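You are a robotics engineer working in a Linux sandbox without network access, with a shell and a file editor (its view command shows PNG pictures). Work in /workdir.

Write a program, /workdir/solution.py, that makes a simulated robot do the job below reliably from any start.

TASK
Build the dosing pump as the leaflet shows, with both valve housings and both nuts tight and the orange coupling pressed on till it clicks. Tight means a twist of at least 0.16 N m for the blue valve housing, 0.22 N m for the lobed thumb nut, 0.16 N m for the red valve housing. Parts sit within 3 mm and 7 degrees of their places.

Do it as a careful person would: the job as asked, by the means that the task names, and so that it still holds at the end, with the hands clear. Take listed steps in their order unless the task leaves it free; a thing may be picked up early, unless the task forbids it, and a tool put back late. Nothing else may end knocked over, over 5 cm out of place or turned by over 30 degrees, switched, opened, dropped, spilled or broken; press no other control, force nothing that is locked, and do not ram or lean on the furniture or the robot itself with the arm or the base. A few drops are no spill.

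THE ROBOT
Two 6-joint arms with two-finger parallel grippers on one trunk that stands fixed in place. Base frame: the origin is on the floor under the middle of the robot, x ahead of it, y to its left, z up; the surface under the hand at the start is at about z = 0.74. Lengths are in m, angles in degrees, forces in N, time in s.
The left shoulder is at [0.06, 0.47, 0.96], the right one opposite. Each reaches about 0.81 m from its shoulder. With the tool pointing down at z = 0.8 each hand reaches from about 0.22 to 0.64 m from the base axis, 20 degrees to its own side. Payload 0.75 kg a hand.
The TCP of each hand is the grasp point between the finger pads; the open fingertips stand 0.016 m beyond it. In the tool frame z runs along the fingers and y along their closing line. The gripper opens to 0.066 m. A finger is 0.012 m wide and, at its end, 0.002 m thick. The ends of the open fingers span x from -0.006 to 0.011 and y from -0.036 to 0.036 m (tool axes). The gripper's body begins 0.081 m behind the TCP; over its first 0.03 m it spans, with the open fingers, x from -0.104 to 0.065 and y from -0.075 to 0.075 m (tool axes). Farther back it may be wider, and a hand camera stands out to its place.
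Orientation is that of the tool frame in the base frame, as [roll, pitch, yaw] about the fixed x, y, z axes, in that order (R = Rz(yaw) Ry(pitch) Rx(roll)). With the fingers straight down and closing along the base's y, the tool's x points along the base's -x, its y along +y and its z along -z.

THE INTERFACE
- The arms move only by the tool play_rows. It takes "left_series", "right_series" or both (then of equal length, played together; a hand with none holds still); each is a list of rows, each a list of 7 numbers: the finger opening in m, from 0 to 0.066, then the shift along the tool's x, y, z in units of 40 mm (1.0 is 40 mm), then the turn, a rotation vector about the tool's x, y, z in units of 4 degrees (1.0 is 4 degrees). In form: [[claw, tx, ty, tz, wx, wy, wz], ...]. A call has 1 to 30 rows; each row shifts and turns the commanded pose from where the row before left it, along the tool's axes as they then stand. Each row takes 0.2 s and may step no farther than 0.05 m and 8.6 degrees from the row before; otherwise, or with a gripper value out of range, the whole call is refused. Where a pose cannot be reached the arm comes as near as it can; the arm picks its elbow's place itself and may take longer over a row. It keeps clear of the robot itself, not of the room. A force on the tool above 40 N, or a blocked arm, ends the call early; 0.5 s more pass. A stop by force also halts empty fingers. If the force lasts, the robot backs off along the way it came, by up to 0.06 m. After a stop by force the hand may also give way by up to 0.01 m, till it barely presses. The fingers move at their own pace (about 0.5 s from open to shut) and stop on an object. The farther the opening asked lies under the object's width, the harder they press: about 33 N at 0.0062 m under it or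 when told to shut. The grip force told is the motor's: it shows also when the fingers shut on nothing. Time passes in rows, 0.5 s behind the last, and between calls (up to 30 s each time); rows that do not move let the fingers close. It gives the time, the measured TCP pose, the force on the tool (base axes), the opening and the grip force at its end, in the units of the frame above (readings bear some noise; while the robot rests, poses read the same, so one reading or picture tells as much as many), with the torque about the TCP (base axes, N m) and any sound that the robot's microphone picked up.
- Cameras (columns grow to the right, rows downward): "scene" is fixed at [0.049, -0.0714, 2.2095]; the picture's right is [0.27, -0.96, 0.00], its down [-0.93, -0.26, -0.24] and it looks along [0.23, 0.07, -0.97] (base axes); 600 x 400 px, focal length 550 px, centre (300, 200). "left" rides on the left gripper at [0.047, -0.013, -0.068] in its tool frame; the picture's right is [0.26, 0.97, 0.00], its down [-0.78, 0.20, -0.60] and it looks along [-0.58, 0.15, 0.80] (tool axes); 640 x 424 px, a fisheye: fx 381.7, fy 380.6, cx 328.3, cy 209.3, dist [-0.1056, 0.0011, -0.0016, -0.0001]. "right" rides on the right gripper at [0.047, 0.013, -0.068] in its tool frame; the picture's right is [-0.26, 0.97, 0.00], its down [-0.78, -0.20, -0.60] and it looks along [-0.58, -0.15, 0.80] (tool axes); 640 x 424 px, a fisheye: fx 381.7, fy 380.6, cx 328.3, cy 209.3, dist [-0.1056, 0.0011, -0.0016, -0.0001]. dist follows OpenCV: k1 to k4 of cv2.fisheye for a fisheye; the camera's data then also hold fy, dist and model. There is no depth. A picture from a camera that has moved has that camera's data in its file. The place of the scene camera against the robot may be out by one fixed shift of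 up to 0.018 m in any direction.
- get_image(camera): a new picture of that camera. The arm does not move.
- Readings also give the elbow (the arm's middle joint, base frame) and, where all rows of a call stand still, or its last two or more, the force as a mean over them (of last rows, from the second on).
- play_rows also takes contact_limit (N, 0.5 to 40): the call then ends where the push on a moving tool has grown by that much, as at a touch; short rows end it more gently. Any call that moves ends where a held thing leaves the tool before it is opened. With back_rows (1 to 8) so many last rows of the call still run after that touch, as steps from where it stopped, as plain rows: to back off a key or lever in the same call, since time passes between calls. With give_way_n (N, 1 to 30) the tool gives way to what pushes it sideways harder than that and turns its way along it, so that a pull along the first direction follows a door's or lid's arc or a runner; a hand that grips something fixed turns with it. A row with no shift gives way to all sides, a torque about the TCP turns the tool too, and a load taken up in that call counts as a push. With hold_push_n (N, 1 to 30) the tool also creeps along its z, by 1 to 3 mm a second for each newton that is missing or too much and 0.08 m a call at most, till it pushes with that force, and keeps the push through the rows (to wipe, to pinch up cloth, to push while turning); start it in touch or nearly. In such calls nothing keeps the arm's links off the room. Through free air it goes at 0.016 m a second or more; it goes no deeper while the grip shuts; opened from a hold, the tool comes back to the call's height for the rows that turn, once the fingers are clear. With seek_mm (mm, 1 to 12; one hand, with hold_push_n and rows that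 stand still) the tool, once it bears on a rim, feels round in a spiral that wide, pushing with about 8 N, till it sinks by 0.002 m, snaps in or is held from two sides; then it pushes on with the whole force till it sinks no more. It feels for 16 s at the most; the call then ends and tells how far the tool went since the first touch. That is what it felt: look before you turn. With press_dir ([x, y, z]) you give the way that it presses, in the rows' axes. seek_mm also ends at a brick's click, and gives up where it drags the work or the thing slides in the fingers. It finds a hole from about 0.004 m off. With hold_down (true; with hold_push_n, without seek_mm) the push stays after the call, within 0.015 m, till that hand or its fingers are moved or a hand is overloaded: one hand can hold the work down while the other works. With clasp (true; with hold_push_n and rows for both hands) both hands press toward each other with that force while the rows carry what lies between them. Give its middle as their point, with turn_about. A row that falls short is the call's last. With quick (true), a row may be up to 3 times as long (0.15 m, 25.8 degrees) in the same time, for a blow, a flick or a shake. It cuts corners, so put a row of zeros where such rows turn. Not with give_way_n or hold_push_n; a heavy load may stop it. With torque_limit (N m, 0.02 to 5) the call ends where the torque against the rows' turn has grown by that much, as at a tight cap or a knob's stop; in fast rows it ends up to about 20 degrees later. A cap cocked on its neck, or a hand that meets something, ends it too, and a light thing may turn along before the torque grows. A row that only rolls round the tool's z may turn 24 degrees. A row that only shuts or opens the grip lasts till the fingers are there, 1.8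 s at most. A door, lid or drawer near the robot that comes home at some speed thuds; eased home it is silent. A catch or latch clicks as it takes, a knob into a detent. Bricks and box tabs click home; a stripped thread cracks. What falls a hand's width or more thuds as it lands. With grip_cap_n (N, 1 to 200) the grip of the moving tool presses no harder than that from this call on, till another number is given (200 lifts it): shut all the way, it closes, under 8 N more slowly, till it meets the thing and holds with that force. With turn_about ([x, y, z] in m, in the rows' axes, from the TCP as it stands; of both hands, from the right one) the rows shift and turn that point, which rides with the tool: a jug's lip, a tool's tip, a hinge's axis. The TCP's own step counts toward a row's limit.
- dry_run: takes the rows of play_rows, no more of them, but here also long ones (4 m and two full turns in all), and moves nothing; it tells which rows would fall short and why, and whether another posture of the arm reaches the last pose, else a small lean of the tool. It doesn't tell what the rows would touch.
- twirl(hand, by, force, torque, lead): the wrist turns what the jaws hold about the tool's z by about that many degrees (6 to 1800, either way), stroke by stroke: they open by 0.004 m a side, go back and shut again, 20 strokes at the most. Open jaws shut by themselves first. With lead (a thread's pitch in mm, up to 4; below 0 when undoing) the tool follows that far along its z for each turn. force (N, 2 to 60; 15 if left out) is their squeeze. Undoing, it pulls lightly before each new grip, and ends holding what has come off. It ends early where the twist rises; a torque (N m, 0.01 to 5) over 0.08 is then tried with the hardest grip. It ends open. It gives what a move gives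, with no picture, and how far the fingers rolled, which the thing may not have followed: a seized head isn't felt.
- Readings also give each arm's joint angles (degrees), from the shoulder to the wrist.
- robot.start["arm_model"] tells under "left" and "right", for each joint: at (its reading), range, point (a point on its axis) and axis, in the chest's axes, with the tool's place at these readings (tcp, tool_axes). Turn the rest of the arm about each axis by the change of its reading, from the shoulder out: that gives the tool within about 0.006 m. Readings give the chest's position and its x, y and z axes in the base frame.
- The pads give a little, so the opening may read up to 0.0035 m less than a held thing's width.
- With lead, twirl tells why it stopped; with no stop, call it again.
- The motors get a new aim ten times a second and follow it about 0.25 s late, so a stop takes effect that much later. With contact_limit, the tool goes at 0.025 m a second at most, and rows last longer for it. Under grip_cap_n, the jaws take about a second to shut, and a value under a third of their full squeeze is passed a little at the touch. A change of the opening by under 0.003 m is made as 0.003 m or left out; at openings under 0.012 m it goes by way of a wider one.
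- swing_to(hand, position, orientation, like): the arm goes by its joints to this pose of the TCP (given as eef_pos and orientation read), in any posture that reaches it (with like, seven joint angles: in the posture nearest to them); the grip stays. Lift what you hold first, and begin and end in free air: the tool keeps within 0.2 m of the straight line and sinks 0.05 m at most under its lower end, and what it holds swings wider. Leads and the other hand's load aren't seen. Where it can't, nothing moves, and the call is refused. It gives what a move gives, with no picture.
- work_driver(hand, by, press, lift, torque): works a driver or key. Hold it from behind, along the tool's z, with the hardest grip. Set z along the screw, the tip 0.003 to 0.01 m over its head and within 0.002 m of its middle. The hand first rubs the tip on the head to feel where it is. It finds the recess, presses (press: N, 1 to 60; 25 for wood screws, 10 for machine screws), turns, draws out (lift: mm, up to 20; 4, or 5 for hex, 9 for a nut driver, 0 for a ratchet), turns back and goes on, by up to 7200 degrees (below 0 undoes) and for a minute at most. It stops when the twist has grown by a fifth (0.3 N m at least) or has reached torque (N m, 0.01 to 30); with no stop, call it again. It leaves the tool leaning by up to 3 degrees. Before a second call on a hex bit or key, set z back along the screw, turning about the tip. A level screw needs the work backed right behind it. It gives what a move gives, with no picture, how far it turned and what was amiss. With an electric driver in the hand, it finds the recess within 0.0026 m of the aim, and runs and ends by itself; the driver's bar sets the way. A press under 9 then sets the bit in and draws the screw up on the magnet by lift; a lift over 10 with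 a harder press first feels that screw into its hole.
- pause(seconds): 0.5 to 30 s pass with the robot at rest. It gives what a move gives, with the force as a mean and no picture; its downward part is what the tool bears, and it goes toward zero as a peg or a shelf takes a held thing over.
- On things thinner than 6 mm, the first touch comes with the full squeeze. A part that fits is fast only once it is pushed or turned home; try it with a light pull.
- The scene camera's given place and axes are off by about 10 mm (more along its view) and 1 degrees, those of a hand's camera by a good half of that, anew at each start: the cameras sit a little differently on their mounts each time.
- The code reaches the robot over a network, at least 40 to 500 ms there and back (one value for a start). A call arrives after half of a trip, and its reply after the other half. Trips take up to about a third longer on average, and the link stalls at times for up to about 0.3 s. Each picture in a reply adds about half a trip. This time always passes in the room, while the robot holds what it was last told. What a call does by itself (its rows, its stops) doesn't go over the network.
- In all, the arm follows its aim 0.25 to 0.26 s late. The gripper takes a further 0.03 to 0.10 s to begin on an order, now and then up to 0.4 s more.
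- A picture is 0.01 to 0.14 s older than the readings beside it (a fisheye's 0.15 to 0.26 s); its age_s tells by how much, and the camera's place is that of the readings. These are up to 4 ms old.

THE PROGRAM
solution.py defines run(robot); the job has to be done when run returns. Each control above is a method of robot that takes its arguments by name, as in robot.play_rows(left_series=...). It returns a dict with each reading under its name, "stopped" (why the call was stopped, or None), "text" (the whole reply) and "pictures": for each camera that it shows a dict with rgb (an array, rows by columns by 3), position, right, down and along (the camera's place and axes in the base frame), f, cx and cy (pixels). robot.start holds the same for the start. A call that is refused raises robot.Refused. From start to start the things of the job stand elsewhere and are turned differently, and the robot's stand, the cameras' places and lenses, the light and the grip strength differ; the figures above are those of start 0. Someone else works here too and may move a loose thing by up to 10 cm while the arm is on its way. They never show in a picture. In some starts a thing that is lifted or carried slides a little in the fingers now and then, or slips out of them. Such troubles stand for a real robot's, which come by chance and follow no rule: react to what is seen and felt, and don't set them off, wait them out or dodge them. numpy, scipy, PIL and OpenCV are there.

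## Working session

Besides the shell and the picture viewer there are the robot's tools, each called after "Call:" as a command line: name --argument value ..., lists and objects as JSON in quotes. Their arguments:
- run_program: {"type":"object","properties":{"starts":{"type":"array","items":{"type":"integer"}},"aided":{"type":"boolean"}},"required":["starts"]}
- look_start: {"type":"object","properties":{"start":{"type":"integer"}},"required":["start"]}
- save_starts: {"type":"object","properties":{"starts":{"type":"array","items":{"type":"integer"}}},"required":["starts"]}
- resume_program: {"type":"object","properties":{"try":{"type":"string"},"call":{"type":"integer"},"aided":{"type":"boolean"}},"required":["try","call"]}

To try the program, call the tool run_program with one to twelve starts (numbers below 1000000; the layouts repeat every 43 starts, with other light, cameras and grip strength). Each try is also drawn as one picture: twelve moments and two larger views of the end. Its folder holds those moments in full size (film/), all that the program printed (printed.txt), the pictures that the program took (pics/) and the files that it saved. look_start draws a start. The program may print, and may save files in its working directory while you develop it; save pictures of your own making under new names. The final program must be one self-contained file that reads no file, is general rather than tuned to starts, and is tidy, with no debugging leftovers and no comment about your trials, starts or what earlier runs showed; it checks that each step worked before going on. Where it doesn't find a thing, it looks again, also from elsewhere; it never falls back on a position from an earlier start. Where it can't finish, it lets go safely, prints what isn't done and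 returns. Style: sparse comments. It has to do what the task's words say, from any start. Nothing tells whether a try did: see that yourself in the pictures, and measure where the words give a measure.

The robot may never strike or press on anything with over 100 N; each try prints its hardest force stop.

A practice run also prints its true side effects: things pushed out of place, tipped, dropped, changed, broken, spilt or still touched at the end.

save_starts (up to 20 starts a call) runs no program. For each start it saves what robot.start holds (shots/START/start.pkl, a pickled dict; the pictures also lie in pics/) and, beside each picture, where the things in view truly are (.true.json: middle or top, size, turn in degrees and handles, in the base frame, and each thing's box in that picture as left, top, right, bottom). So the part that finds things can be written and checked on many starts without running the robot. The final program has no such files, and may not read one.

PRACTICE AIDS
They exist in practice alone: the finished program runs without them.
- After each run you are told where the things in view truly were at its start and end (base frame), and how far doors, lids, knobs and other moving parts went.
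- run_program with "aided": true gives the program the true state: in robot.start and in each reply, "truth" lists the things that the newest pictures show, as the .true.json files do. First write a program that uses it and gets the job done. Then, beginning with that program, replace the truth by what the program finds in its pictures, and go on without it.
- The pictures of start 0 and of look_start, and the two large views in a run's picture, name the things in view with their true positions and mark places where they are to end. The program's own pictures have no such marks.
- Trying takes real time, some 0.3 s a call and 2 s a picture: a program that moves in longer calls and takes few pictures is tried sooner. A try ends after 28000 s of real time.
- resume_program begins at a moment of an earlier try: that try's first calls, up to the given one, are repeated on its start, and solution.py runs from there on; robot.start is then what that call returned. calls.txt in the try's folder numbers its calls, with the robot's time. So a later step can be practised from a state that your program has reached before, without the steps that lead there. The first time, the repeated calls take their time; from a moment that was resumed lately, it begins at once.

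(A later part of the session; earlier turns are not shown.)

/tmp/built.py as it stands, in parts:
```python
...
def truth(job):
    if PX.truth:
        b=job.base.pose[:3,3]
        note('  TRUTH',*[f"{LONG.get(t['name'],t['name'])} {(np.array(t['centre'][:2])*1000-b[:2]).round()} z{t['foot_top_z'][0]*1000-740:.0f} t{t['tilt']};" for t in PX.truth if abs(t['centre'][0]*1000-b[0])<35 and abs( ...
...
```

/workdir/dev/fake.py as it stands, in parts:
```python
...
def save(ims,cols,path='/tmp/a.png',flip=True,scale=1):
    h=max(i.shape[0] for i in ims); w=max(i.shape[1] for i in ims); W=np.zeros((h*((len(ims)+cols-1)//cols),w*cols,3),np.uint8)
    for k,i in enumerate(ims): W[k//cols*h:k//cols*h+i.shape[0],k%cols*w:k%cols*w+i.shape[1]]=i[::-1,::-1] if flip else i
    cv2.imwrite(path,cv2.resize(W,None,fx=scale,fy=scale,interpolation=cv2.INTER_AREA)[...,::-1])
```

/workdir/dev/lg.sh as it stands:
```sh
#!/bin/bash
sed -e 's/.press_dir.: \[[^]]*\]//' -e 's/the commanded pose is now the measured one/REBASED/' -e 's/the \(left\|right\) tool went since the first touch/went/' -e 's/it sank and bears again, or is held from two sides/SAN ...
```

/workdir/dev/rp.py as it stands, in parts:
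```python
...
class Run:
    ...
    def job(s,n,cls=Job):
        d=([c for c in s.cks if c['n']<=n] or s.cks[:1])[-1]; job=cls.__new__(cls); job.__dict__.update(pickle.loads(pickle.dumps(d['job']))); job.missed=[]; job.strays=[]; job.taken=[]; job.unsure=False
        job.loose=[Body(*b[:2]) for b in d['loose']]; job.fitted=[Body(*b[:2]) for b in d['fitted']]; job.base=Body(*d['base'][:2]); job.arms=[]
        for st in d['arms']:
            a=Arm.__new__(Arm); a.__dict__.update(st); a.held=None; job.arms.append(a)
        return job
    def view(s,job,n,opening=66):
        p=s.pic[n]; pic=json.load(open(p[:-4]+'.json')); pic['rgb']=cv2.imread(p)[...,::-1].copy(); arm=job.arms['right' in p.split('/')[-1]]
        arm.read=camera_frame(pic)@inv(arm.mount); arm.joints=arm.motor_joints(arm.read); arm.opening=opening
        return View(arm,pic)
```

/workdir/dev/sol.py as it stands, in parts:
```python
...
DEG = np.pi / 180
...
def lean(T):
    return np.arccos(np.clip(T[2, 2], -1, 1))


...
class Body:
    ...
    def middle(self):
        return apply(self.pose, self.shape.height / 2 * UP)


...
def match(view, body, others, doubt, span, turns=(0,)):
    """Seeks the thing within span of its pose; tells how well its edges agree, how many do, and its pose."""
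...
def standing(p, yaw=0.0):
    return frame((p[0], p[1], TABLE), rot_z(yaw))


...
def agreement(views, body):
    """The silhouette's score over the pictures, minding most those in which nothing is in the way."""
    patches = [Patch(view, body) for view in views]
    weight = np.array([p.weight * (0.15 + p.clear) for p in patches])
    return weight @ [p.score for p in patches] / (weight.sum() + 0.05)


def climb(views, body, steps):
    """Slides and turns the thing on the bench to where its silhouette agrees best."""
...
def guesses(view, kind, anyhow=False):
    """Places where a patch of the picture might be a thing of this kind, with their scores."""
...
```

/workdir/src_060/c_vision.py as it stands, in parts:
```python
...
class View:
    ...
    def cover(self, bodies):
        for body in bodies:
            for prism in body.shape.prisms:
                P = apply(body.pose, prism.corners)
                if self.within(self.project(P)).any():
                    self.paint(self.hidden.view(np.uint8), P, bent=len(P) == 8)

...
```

View /tmp/a.png

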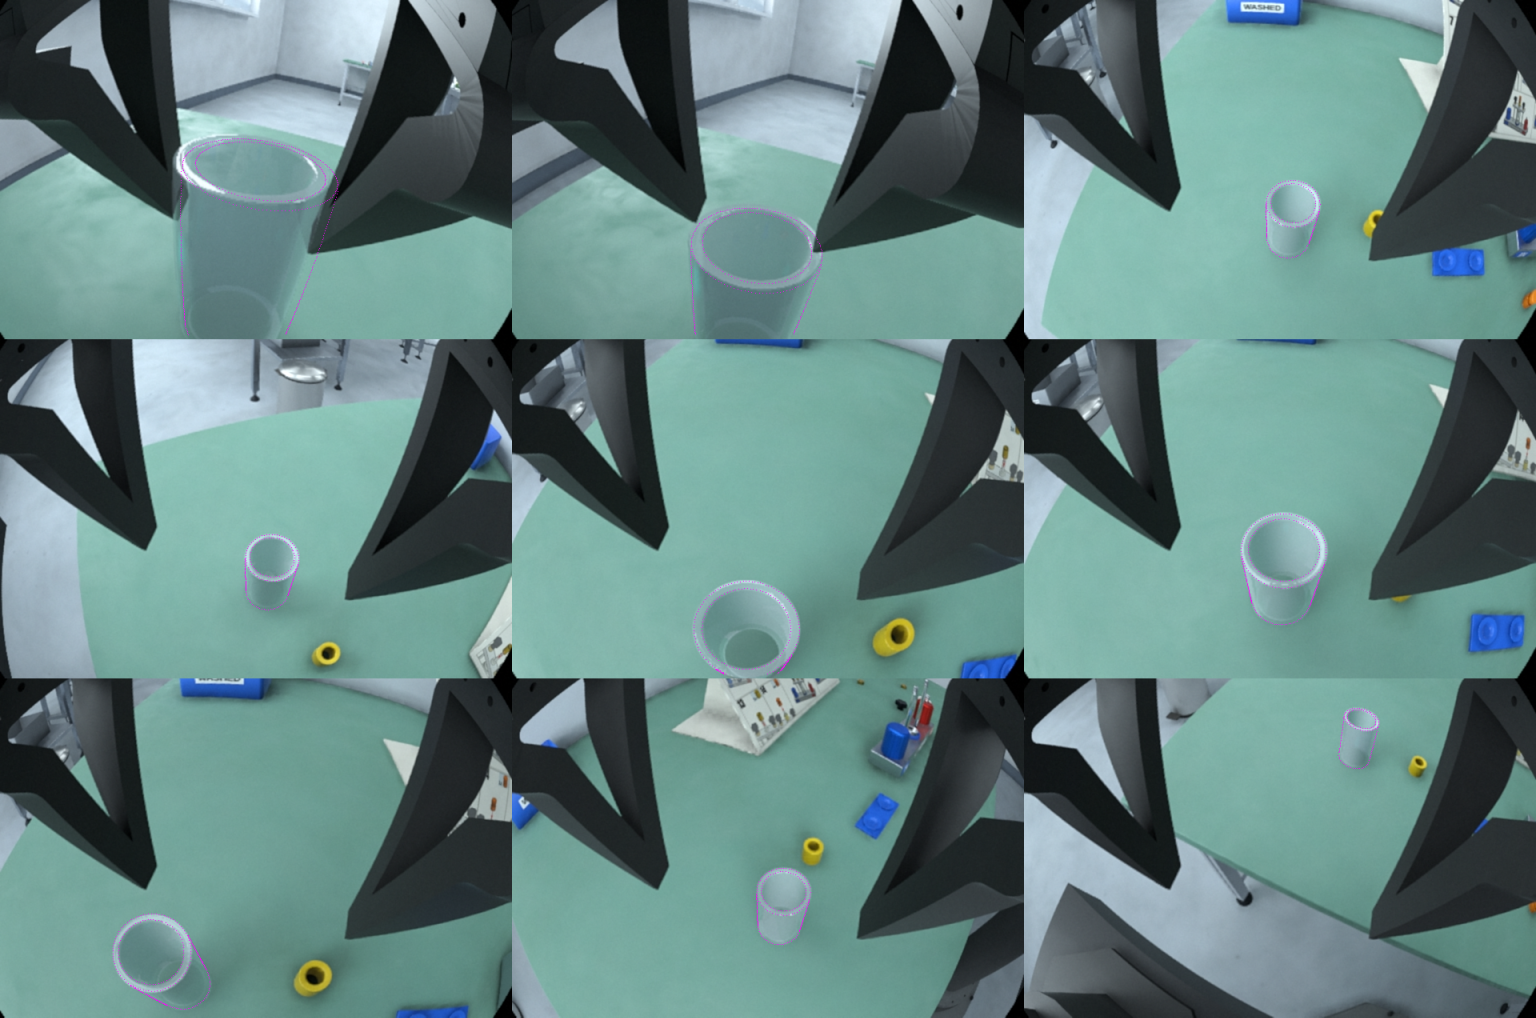

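```bash
cd /workdir/dev; cat > t_w.py <<'E'
from rp import *
r=Run('062_start216'); job=r.job(790)
job.loose=[b for b in job.loose if b.kind!='barrel']; known=job.bodies
for n in (779,782):
    v=r.view(job,n); v.cover(known)
    for p,b in guesses(v,'barrel',True): print(n,'guess',b.middle.round(),round(lean(b.pose)/DEG),'%.2f'%p.score)
    for p,b in guesses(v,'barrel',False): print(n,'guess up',b.middle.round(),round(lean(b.pose)/DEG),'%.2f'%p.score)
vs=[r.view(job,n) for n in (785,788,791)]
b=Body('barrel',standing((508,435)))
print(agreement(vs,b), climb(vs,b,(4,1.5)), b.middle.round())
for x in range(486,516,4): print(x,['%.2f'%agreement(vs,Body('barrel',standing((x,y)))) for y in range(424,450,4)])
v=r.view(job,779); v2=r.view(job,782)
save([np.dstack([np.uint8(x.colour['clear'])*255]*3) for x in (v,v2,*vs)],3,scale=0.6)
E
python3 t_w.py; cat ../src/c_vision.py
```

```text
779 guess [800. 274. 762.] 90 0.38
779 guess [513. 433. 762.] 90 0.52
779 guess up [789. 279. 777.] 0 0.33
779 guess up [501. 437. 777.] 0 0.50
782 guess [514. 451. 762.] 90 0.17
0.15544011028767837 0.21773049686006876 [510. 430. 777.]
486 ['-0.00', '-0.01', '0.00', '-0.05', '-0.08', '-0.09', '-0.08']
490 ['0.05', '0.03', '-0.02', '0.07', '0.03', '0.01', '-0.02']
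494 ['0.11', '0.07', '0.05', '0.47', '0.22', '0.12', '0.05']
498 ['0.16', '0.16', '0.08', '0.29', '0.24', '0.14', '0.05']
502 ['0.19', '0.21', '0.18', '0.12', '0.11', '0.07', '-0.00']
506 ['0.19', '0.22', '0.20', '0.12', '0.08', '0.08', '0.04']
510 ['0.19', '0.22', '0.21', '0.13', '0.09', '0.12', '0.08']
514 ['0.17', '0.21', '0.20', '0.15', '0.10', '0.09', '0.09']
# ---------------------------------------------------------------- pictures

def against_mat(rgb):
    """Log redness, blueness and brightness, each relative to the green mat near by."""
    log = np.log(cv2.GaussianBlur(rgb.astype(np.float32), (0, 0), 0.8) + 8)
    full = np.dstack([log[..., 0] - log[..., 1], log[..., 2] - log[..., 1], log[..., 1]])
    small = full[::4, ::4]
    u, v, w = small.transpose(2, 0, 1)
    green = (u < -0.1) & (u > -0.6) & (v < 0.12) & (v > -0.4) & (w > 3.9) & (u + v < -0.2)
    if green.sum() < 50:
        return full - np.float32([-0.3, -0.07, 5.1])
    usual = np.median(small[green], 0)
    mat = cv2.erode(np.float32(green & (length(small[..., :2] - usual[:2]) < 0.07)), np.ones((3, 3)))[..., None]
    both = np.dstack([small * mat, mat])
    near, far = cv2.GaussianBlur(both, (0, 0), 5), cv2.GaussianBlur(both, (0, 0), 18)
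    wide = (far[..., :3] + 1e-3 * usual) / (far[..., 3:] + 1e-3)
    local = (near[..., :3] + 0.02 * wide) / (near[..., 3:] + 0.02)
    return full - cv2.resize(np.float32(local), rgb.shape[1::-1])


def colours(rgb):
    u, v, w = against_mat(rgb).transpose(2, 0, 1)
    warm, dark = (u > 0.15) & (v < -0.2), (w < -0.85) & (abs(u - 0.2) < 0.3) & (abs(v - 0.15) < 0.3)
    greyish = (u < 0.5) & (v > -0.15) & (v < 0.33) & ~dark
    return {'mat': (np.hypot(u, v) < 0.075) & (w > -0.85),
            'red': (u > 0.7) & (v > -0.3),
            'orange': warm & (u > 0.65) & (v < -0.3),
            'yellow': warm & (u <= 0.65),
            'blue': (v > 0.36) & (u < 0.08),
            'teal': (u < -0.2) & (abs(v) < 0.2),
            'dark': dark,
            'pale': (u > 0.065) & greyish,
            'clear': (u > 0.02) & (u + v > 0.06) & greyish}


class View:
    """A hand camera's picture with the readings that go with it."""

    def __init__(self, arm, picture):
        self.arm, self.joints, self.opening = arm, arm.joints, arm.opening
        self.read = camera_frame(picture) @ inv(arm.mount)
        self.f = np.array([picture['f'], picture['fy']])
        self.centre = np.array([picture['cx'], picture['cy']])
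        self.dist = np.r_[np.asarray(picture['dist'])[::-1], 1]
        self.rgb = picture['rgb']
        self.size = np.array(self.rgb.shape[1::-1])
        soft = cv2.GaussianBlur(self.rgb.astype(np.float32), (0, 0), 0.6)
        self.image = soft @ np.float32([[1 / 3, 1.8, 0], [1 / 3, -1.8, -1.8], [1 / 3, 0, 1.8]])
        self.colour = colours(self.rgb)
        self.settle()

    def locate(self):
        self.tool = self.arm.true_pose(self.read, self.joints)
        self.pose = self.tool @ self.arm.camera()
        self.eye = self.pose[:3, 3]

    def moved(self, tool):
        """The view as it would be from another pose of the tool, to tell what would show."""
        other = copy(self)
        other.pose = tool @ self.arm.camera()
        other.eye = other.pose[:3, 3]
        return other

    def settle(self):
        """Takes over the arm's present calibration."""
        self.locate()
        hidden = np.zeros(self.rgb.shape[:2], np.uint8)
        for side in (1, -1):
            for piece in FINGER:
                self.paint(hidden, apply(self.tool, on_finger(piece, side, self.opening)), bent=True)
        grow = 7 if self.arm.calibrated else 41
        self.hidden = cv2.dilate(hidden, np.ones((grow, grow), np.uint8)) > 0
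        self.hidden |= ~self.within(np.mgrid[:self.size[0], :self.size[1]].T, 2)

    def cover(self, bodies):
        for body in bodies:
            for prism in body.shape.prisms:
                P = apply(body.pose, prism.corners)
                if self.within(self.project(P)).any():
                    self.paint(self.hidden.view(np.uint8), P, bent=len(P) == 8)

    def project(self, P):
        Q = (P - self.eye) @ self.pose[:3, :3]
        r = length(Q[..., :2]) + 1e-9
        angle = np.minimum(np.arctan2(r, Q[..., 2]), 1.45)
        return Q[..., :2] * (angle * np.polyval(self.dist, angle ** 2) / r)[..., None] * self.f + self.centre

    def ground(self, uv, z):
        m = (np.asarray(uv, float) - self.centre) / self.f
        angle = bent = length(m) + 1e-9
        for _ in range(8):
            angle = bent / np.polyval(self.dist, angle ** 2)
        ray = np.concatenate([m * (np.sin(angle) / bent)[..., None], np.cos(angle)[..., None]], -1)
        ray = ray @ self.pose[:3, :3].T
        return self.eye + ray * ((z - self.eye[2]) / np.minimum(ray[..., 2], -0.05))[..., None]

    def paint(self, mask, P, origin=(0, 0), bent=False):
        if bent:
            P = (P[:, None, None] + (P[:, None] - P[:, None, None]) * np.linspace(0, 0.5, 3)[:, None]).reshape(-1, 3)
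        cv2.fillConvexPoly(mask, cv2.convexHull(np.int32((self.project(P) - origin) * 8)), 1, shift=3)

    def pick(self, mask, uv):
        i = np.clip(np.round(uv).astype(int), 0, self.size - 1)
        return mask[i[..., 1], i[..., 0]]

    def within(self, uv, border=5):
        return ((uv > border) & (uv < self.size - border)).all(-1) & (length((uv - self.centre) / self.f) < 0.88)

    def scale(self, p):
        """Millimetres per pixel at a point."""
        return length(p - self.eye) / self.f[0]

    def shows(self, P, others=()):
        uv = self.project(P)
        seen = self.within(uv) & ~self.pick(self.hidden, uv)
        for body in others:
            to = body.middle - self.eye
            near = length(cross(unit(P - self.eye), to)) < np.hypot(body.shape.radius, body.shape.height / 2) + 2
            near &= seen
            if near.any():
                back = inv(body.pose)
                eye, Q = apply(back, self.eye), apply(back, P[near])
                seen[near] = ~body.shape.hides(eye, Q + 2.5 * unit(eye - Q), 0.7)
        return seen

    @cached_property
    def to_edges(self):
        """For each of eight directions, how far each pixel is from an edge that runs across it."""
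        soft = cv2.GaussianBlur(self.image, (0, 0), 0.7)
        dx, dy = (cv2.Sobel(soft, -1, *order, scale=0.25) for order in ((1, 0), (0, 1)))
        ways = np.float32([(np.cos(a), np.sin(a)) for a in np.arange(8) * np.pi / 8])
        slopes = np.array([length(c * dx + s * dy) for c, s in ways])
        least, out = np.maximum(0.85 * slopes.max(0), 8), []
        for slope, way in zip(slopes, ways):
            beside = np.maximum(*(ndimage.shift(slope, sign * way[::-1], order=1) for sign in (1, -1)))
            out.append(cv2.distanceTransform(np.uint8(slope < np.maximum(least, beside)), cv2.DIST_L2, 3))
        return np.array(out)

    def across(self, P, along):
        """The normals in the picture of lines through these points."""
        return unit(self.project(P + 0.1 * along) - self.project(P))[:, ::-1] * [1, -1]

    def nearness(self, uv, normal, width):
        """How near each pixel is to an edge with that normal; neutral where the view is blocked."""
        way = np.round(np.arctan2(normal[:, 1], normal[:, 0]) * 8 / np.pi).astype(int) % 8
        u, v = np.clip(np.round(uv).astype(int), 0, self.size - 1).transpose(2, 0, 1)
        return np.where(self.hidden[v, u], 0.3, np.exp(-0.5 * (self.to_edges[way, v, u] / width) ** 2))

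    def seek_edges(self, P, along, reach):
        """For each point, the normal of its line in the picture, the nearest edge on it and its strength."""
        uv, normal = self.project(P), self.across(P, along)
        tangent = normal[:, ::-1] * [-1, 1]
        t = np.arange(-reach - 1.5, reach + 1.51, 0.5)
        profile = 0
        for aside in (-0.8, 0, 0.8):
            p = np.float32((uv + aside * tangent)[:, None] + t[:, None] * normal[:, None])
            profile = profile + cv2.remap(self.image, p[..., 0], p[..., 1], cv2.INTER_LINEAR) / 3
        slope, t = length(profile[:, 4:] - profile[:, :-4]), t[3:-3]
        peak = (slope[:, 1:-1] >= slope[:, :-2]) & (slope[:, 1:-1] > slope[:, 2:])
        worth = np.sqrt(slope[:, 1:-1]) * peak * np.exp(-0.7 * (t / reach) ** 2)
        i, j = np.arange(len(P)), worth.argmax(1)
        a, b, c = slope[i, j], slope[i, j + 1], slope[i, j + 2]
        off = t[j] + np.clip(0.25 * (a - c) / np.minimum(a - 2 * b + c, -1e-6), -0.5, 0.5)
        return normal, uv + off[:, None] * normal, b * peak[i, j]


def camera_frame(picture):
    u, _, v = np.linalg.svd(np.array([picture['right'], picture['down'], picture['along']]).T)
    return frame(np.array(picture['position']) * 1000, u @ v)


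class Sight:
    """The edges of one thing as found in one picture."""

    def __init__(self, view, pose, P, along, reach):
        self.view, self.expected = view, len(P)
        self.P, self.along, self.normal, self.found = P, along, P[:, :2], P[:, :2]
        if len(P):
            normal, found, strength = view.seek_edges(apply(pose, P), along @ pose[:3, :3].T, reach)
            good = strength > 7
            self.P, self.along, self.normal, self.found = P[good], along[good], normal[good], found[good]
        self.weight = np.ones(len(self.P))

    @classmethod
    def of(cls, view, body, reach, others=()):
        P, along = body.shape.outline(apply(inv(body.pose), view.eye), 3 * view.scale(body.middle))
        seen = view.shows(apply(body.pose, P), [b for b in others if b is not body])
        return cls(view, body.pose, P[seen], along[seen], reach)

    def miss(self, pose):
        return ((self.view.project(apply(pose, self.P)) - self.found) * self.normal).sum(1)

    def reweigh(self, pose, width):
        self.weight = 1 / (1 + (self.miss(pose) / width) ** 2) ** 2

    def support(self, pose):
        return (abs(self.miss(pose)) < 1.0).sum() / max(self.expected, 30)

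    def equations(self, pose):
        """Normal equations for a nudge of the thing."""
        P = apply(pose, self.P)
        uv = self.view.project(P + 0.05 * np.vstack([np.zeros(3), np.eye(3)])[:, None])
        slope = ((uv[1:] - uv[0]) * self.normal).sum(-1).T / 0.05
        J = np.hstack([slope, cross(P - pose[:3, 3], slope)])
        weighted = J.T * self.weight
        return weighted @ J, -weighted @ ((uv[0] - self.found) * self.normal).sum(1)


class Traced:
    """A thing's outline just as one picture shows it, free of the model's small faults."""

    def __init__(self, view, body, others):
        sight, self.height = Sight.of(view, body, 3, others), body.shape.height
        miss = sight.miss(body.pose)
        across = at_height(sight.normal, 0) @ view.pose[:3, :3].T @ body.pose[:3, :3]
        sight.P = sight.P + across
        P = sight.P - across * (1 + miss / (sight.miss(body.pose) - miss))[:, None]
        self.P, self.along = P[abs(miss) < 2.5], sight.along[abs(miss) < 2.5]

    def outline(self, eye, step):
        return self.P, self.along


def scan(view, body, others, spins, slides, width):
    """The poses, out of so many turns and a grid of slides, in which the thing's outline best meets the edges."""
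    P, along = body.shape.outline(apply(inv(body.pose), view.eye), 5 * view.scale(body.middle))
    P, along = apply(body.pose, P), along @ body.pose[:3, :3].T
    seen = np.flatnonzero(view.shows(P, others))
    if len(seen) < 10:
        return []
    P, along, flat = P[seen[::len(seen) // 250 + 1]], along[seen[::len(seen) // 250 + 1]], slides.reshape(-1, 3)
    score = np.array([view.nearness(view.project(apply(spin, P) + flat[:, None]),
                                    view.across(apply(spin, P), along @ spin[:3, :3].T), width).mean(1) for spin in spins])
    score = score.reshape(len(spins), *slides.shape[:2])
    peaks = np.flatnonzero(score == ndimage.maximum_filter(score, (3, 5, 5)))
    return [shifted(spins[i // len(flat)] @ body.pose, flat[i % len(flat)])
            for i in peaks[np.argsort(-score.flat[peaks])][:5]]


def fit(views, body, doubt, others=(), reaches=(6, 3, 2), hinge=None):
    """Moves the body onto its edges; doubt says how far it may be off along and about the hinge's axes."""
    start, A = body.pose, np.eye(6)
    if hinge is not None:
        A[:3, 3:] = cross(np.eye(3), hinge[:3, 3] - start[:3, 3]).T
        A = np.kron(np.eye(2), hinge[:3, :3].T) @ A
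    prior = A.T @ np.diag(1 / doubt ** 2) @ A
    for reach in reaches:
        sights = [Sight.of(view, body, reach, others) for view in views]
        for width in (reach, reach / 2, reach / 2.5):
            H, b = prior.copy(), prior @ gap(body.pose, start)
            for sight in sights:
                sight.reweigh(body.pose, width)
                dH, db = sight.equations(body.pose)
                trust = 1 / (1 + len(sight.P) / 60)
                H, b = H + trust * dH, b + trust * db
            body.pose = nudged(body.pose, np.linalg.solve(H, b))
    return sights


def match(view, body, others, doubt, span, turns=(0,)):
    """Seeks the thing within span of its pose; tells how well its edges agree, how many do, and its pose."""
    others, scale = [b for b in others if b is not body], view.scale(body.middle)

    def settled(pose, reaches):
        probe = Body(body.kind, pose, body.shape)
        sight = fit([view], probe, doubt, others, reaches)[0]
        moved = gap(body.pose, probe.pose)
        cost = 0.003 * length(moved[:2]) + (body.kind == 'base') * abs(moved[5]) * 22 / np.sqrt(len(sight.P) + 1)
        return sight.support(probe.pose) - cost, len(sight.P), probe.pose

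    step = max(2.5 * scale, span / 14)
    line = np.arange(-int(span / step), int(span / step) + 1) * step
    poses = scan(view, body, others, [swung(np.eye(4), body.middle, a) for a in turns],
                 np.array([[(x, y, 0) for y in line] for x in line]), max(2.0, 0.6 * step / scale))
    best = max((settled(pose, (6, 4, 2.5)) for pose in [body.pose] + poses), key=front)
    steps = 1.4 * np.array([(1, 0, 0), (-1, 0, 0), (0, 1, 0), (0, -1, 0)])
    return max([best] + [settled(shifted(best[2], step), (3, 2.5)) for step in steps], key=front)


def track(view, body, others, hinge, most):
    """How well a held thing shows, and its pose: as before, unless telling edges show that it slid or tipped."""
    P, along, tips = body.shape.P, body.shape.along, body.kind != 'ball'

    def settled(pose, doubt):
        probe = Body(body.kind, pose, body.shape)
        return fit([view], probe, np.array(doubt), others, (5, 3, 2.5), hinge)[0].support(probe.pose), probe.pose

    def edges(pose):
        Q = apply(pose, P)
        uv, normal = view.project(Q), view.across(Q, along @ pose[:3, :3].T)
        return uv, normal, view.shows(Q, others), view.nearness(uv[None], normal, 1.5)[0]

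    def favour(pose):
        (uv, normal, seen, near), (uv1, _, seen1, near1) = edges(stay), edges(pose)
        telling = seen & seen1 & (abs(((uv1 - uv) * normal).sum(1)) > 2.5)
        return (near1 - near)[telling].sum() / (telling.sum() + 20)

    support, stay = settled(body.pose, [0.2, 0.3, 0.4, 0.003, 0.01, 0.003])
    spins = [hinge @ frame(R=rot_y(tip * DEG)) @ inv(hinge) for tip in (range(-24, 25, 2) if tips else [0])]
    poses = scan(view, body, others, spins, np.arange(4, -most, -1.0)[:, None, None] * UP, 2.5)
    found = [settled(pose, [0.4, 0.3, 2, 0.004, 0.05 if tips else 0.004, 0.004]) for pose in poses]
    return max([(0.33, support, stay)] + [(favour(pose), s, pose) for s, pose in found if s > support], key=front)[1:]
```

View /tmp/a.png

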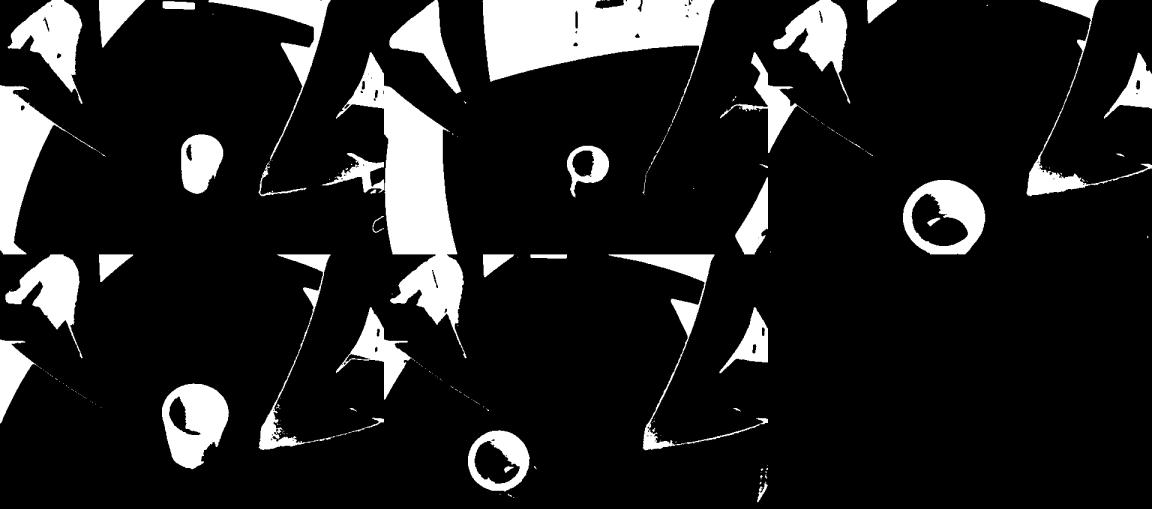

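```bash
cd /workdir; dev/lg.sh 062_start227 200 | awk '$1>=975 && $1<=1003'; echo; dev/lg.sh 062_start220 200 | awk '$1>=1072 && $1<=1100'; echo;  dev/lg.sh 062_start230 200 | awk '$1>=655 && $1<=670'
```

```text
 975   approach 7 [-0.7 -0.4  0.2  0.   0.4 -0.1] [-1.1  0.9  2.2]
 977   shut 32.5 32.9 [-0.2  0.8] [ 1.8 -0.8 11.9]
 979   hold 32.5 n 131 support 0.88 [ 0.1  0.  -0.1] [-0. -0. -0.] est lean 0.4 foot [ 310.6 -525.4  763.3]
 979   short 0
 982   hold 32.5 n 131 support 0.81 [ 0.1  0.  -0.1] [-0.   0.2  0. ] est lean 1.2 foot [428.4 -59.3 907.3]
 982   base support 0.83 n 181 [-0.  -0.5  0.3] z 0.6 yaw -1.5
 989   approach 8 [-0.5  0.5 -0.3  0.  -0.3  0.1] [-2.5 -3.8  0.8]
 989   at off [ 0.1 -1.   5.3] tilt [-0.   0.3 -0.1] F [-2.5 -3.8  0.8] t 1789.2
 990     >> {'hold_push_n': 3, } stop5: the force on the tool passed its limit at 40 N (the readings are from after the stop); REBASED
 990   press off [ 2.6 -1.   0.9] tilt [ 0.1 -0.1 -0. ] F [ 1.6  0.9 -0.7] t 1791.1
 991   hold 32.5 n 131 support 0.48 [-0.2  0.6 -0.2] [-0.  0.  0.] est lean 0.1 foot [428.7 -60.3 888.2]
 992   stroke 195 [-5.  -7.   4.3] [ 0.08 -0.51  0.06] 32.5
 992   started off [ 0.9  2.6 -1.1] tilt [ -0.5  -0.4 164.9] F [-5.  -7.   4.3] t 1799.7
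 993   tug off [ 0.5  2.3 -0.9] tilt [  0.3   0.7 164.8] F [ 0.2 -2.6 -6. ] t 1802.9
 997   base support 0.72 n 487 [-0.4 -0.6 -0. ] z 0.6 yaw -1.7
 997   gauge nut support 0.41 [ 0.3 -0.2 -0.5] z 145.8 own 0.84
1000   strokes right 0.0 168.07948941959438 239.99999999999997
1001   base support 0.66 n 672 [-0.7  1.9 -0.4] z 0.2 yaw -1.8

1076   approach 6 [-0.9  0.2 -0.5 -0.   0.3  0.1] [-3.4 -1.3  2.1]
1078   shut 32.5 32.9 [ 0.2 -1.5] [ 1.4 -1.  12. ]
1080   hold 32.5 n 147 support 0.95 [ 0.  0. -0.] [-0.  0. -0.] est lean 0.2 foot [ 590.8 -369.5  763. ]
1080   short 0
1083   hold 32.5 n 147 support 0.87 [-0.  -0.   0.1] [ 0.  -0.1 -0. ] est lean 1.0 foot [475.6  -4.7 905. ]
1083   base support 0.67 n 236 [-1.   0.9  0.2] z 0.7 yaw -2.7
1085   approach 3 [ 0.8 -0.3 -0.1  0.4 -0.4 -0.3] [11.3  9.8  1.5]
1085   at off [-1.3 -0.2  5.1] tilt [-0.4  0.4  0.3] F [11.3  9.8  1.5] t 1542.4
1086     >> {'hold_push_n': 3, } stop5: the force on the tool passed its limit at 40 N (the readings are from after the stop); REBASED
1086   press off [0.8 0.2 0.8] tilt [-0.3  0.1 -0.2] F [-9.3 -7.3 -7.8] t 1543.9
1087   hold 32.5 n 147 support 0.84 [0.2 0.  0.5] [-0.   0.1  0. ] est lean 0.6 foot [478.   -5.7 888.9]
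1088   stroke 90 [-13.2 -16.5   4.4] [ 0.27 -0.14  0.07] 32.5
1088   started off [-0.6 -0.   0. ] tilt [  0.    0.4 -90.3] F [-13.2 -16.5   4.4] t 1547.9
1089   tug off [-1.8 -0.4  0.2] tilt [ -0.9   0.5 -91. ] F [-4.7 -7.2 -4.3] t 1550.9
1093   base support 0.73 n 568 [ 0.4 -0.5 -1. ] z -0.4 yaw -2.2
1093   gauge nut support 0.40 [-0.3  0.1 -0.8] z 145.5 own 0.86
1095   strokes right 28.8 92.92924771949824 100.0
1096   base support 0.91 n 86 [-0.8  0.5  0.8] z 0.4 yaw -1.8

 655   hold 41.9 n 306 support 0.83 [-0.1 -0.1  0. ] [ 0.  -0.1 -0. ] est lean 1.7 foot [435.8 -45.9 796.2]
 655   base support 0.53 n 305 [-0.2  8.  -1.3] z 0.2 yaw 0.1
 658   hold 41.9 n 306 support 0.83 [ 0. -0. -0.] [ 0. -0. -0.] est lean 0.2 foot [437.8 -41.2 801.9]
 665   approach 8 [-0.6  1.2  1.3  0.2  0.  -0. ] [ 3.9 -3.5  6.5]
 665   at off [ 0.2 -0.7  6.7] tilt [-0.2 -0.   0. ] F [ 3.9 -3.5  6.5] t 967.3
 666   press off [ 0.5 -1.   6.6] tilt [-0.1  0.1  0.1] F [ 2.3 -4.3  4.4] t 969.2
 667     >> {'hold_push_n': 4, , 'seek_mm': 3} went: [-0.0041, -0.0003, -0.0053] | stop3: SANK; REBASED
 667   seek off [-3.6 -0.9  1.4] tilt [ 0.1 -0.2  0.2] F [-0.1  0.   0.7] t 975.5
 668   hold 41.6 n 306 support 0.86 [-7.3  0.5  0.8] [-0.4 -7.1  0.1] est lean 7.1 foot [433.3 -48.9 779.5]
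 669   press off [  1.5 -11.1   3.1] tilt [-7.5 -3.4  0.4] F [ 1.3 -1.5  4.1] t 978.0
 670     >> {'hold_push_n': 4, , 'seek_mm': 3} went: [-0.0004, 0.0108, -0.0013]
 670   seek off [ 0.7 -1.5  1.9] tilt [-8.1 -3.2 -0.9] F [-2.5 -2.8  5. ] t 991.9
```

```bash
cd /workdir; python3 - <<'E'
import glob,re,json,numpy as np
for d in sorted(glob.glob('runs/06[02]_*')):
    L=open(d+'/log.txt').read().split('\n'); prev=[]
    tr={}
    for l in open(d+'/truth.jsonl'):
        n,t,T=json.loads(l)
        for x in T or []:
            if x['name']=='pump block': tr[n]=np.array(x['centre'][:2])*1000
    rows=[]
    for l in L:
        m=re.match(r'\s*(\d+)\s+base support ([\d.]+) n (\d+) \[(.*?)\]',l)
        if m: rows.append((int(m[1]),float(m[2]),int(m[3]),np.array(m[4].split(),float)))
    for i,(n,s,c,g) in enumerate(rows):
        if np.linalg.norm(g[:2])>3.5 and s>=0.42+12/(c+1) and i:
            nx=rows[i+1] if i+1<len(rows) else None
            a=[k for k in tr if k<=rows[i-1][0]]; b=[k for k in tr if k<=n]
            print(d[5:],n,s,c,g,'| next',nx and (nx[0],nx[1],nx[2],nx[3]),'| true',(tr[max(b)]-tr[max(a)]).round() if a and b else None)
E
```

```text
060_start110 118 0.7 1118 [ 4.2 -0.2  0.8] | next (158, 0.72, 776, array([ 0.1,  0.5, -0.5])) | true None
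060_start110 1057 0.64 95 [-0.8  5.6  0.7] | next (1068, 0.43, 97, array([ 0. , -0.8, -0.6])) | true None
060_start110 1074 0.73 923 [ 0.5 -6.1 -0.5] | next (1087, 0.77, 181, array([-1. , -0.2, -0. ])) | true None
060_start114 1284 0.65 1016 [-3.9 -0.2 -0.1] | next (1302, 0.71, 945, array([-0.1, -0.8,  0.7])) | true None
060_start136 110 0.73 998 [3.7 0.6 0. ] | next (161, 0.6, 364, array([-0.5, -1.6,  1.1])) | true None
060_start160 158 0.75 439 [ 1.5 -5.1 -0.2] | next (170, 0.73, 672, array([-0.4,  0.8, -0.4])) | true None
060_start160 187 0.74 868 [-0.8  4.2  1. ] | next (200, 0.72, 675, array([ 0.2, -0.2, -0.2])) | true None
060_start160 275 0.8 386 [-0.5 -4.5 -1.2] | next (289, 0.77, 712, array([0.4, 1.6, 0.5])) | true None
062_start217 906 0.85 105 [-0.1  5.7  0.2] | next (915, 0.63, 50, array([-0.3,  7.1,  0.1])) | true [0. 0.]
062_start217 917 0.58 87 [-0.4 -4.1  0.1] | next (921, 0.77, 909, array([ 0.2, -1.2, -0.3])) | true [0. 0.]
062_start217 936 0.86 54 [0.1 9.5 0.5] | next (953, 0.67, 55, array([-3.4,  9.6,  0.1])) | true [0. 0.]
062_start217 953 0.67 55 [-3.4  9.6  0.1] | next (966, 0.06, 9, array([-11.4,   1.4,  -1.1])) | true [0. 0.]
062_start217 972 0.71 1042 [ -1.2 -11.3  -0.6] | next (986, 0.65, 904, array([-0.2,  1. , -0.3])) | true [0. 0.]
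062_start220 755 0.62 213 [  1.3 -11.2  -0.7] | next (770, 0.68, 515, array([-1.5, 10.2,  0.1])) | true None
062_start220 770 0.68 515 [-1.5 10.2  0.1] | next (789, 0.72, 466, array([-0.8, -0.5,  0.1])) | true None
062_start227 681 0.56 293 [ 1.5 -3.2 -0.9] | next (694, 0.61, 675, array([-1.2,  2.4,  0.6])) | true None
062_start229 684 0.71 113 [ 1.1 -6.5 -1.1] | next (702, 0.63, 656, array([-1.1,  7.9,  1.6])) | true None
062_start229 702 0.63 656 [-1.1  7.9  1.6] | next (709, 0.74, 870, array([-0.2, -1.9, -1.4])) | true None
062_start230 655 0.53 305 [-0.2  8.  -1.3] | next (676, 0.59, 351, array([  0.1, -12.1,   0.2])) | true None
062_start230 676 0.59 351 [  0.1 -12.1   0.2] | next (694, 0.79, 1181, array([0.1, 4. , 1.1])) | true None
062_start230 694 0.79 1181 [0.1 4.  1.1] | next (715, 0.66, 528, array([-0.7, -0.9, -1.4])) | true None
062_start231 665 0.68 457 [ 3.4 -0.9 -1.3] | next (675, 0.62, 722, array([-1. ,  0.8,  0.9])) | true None
```

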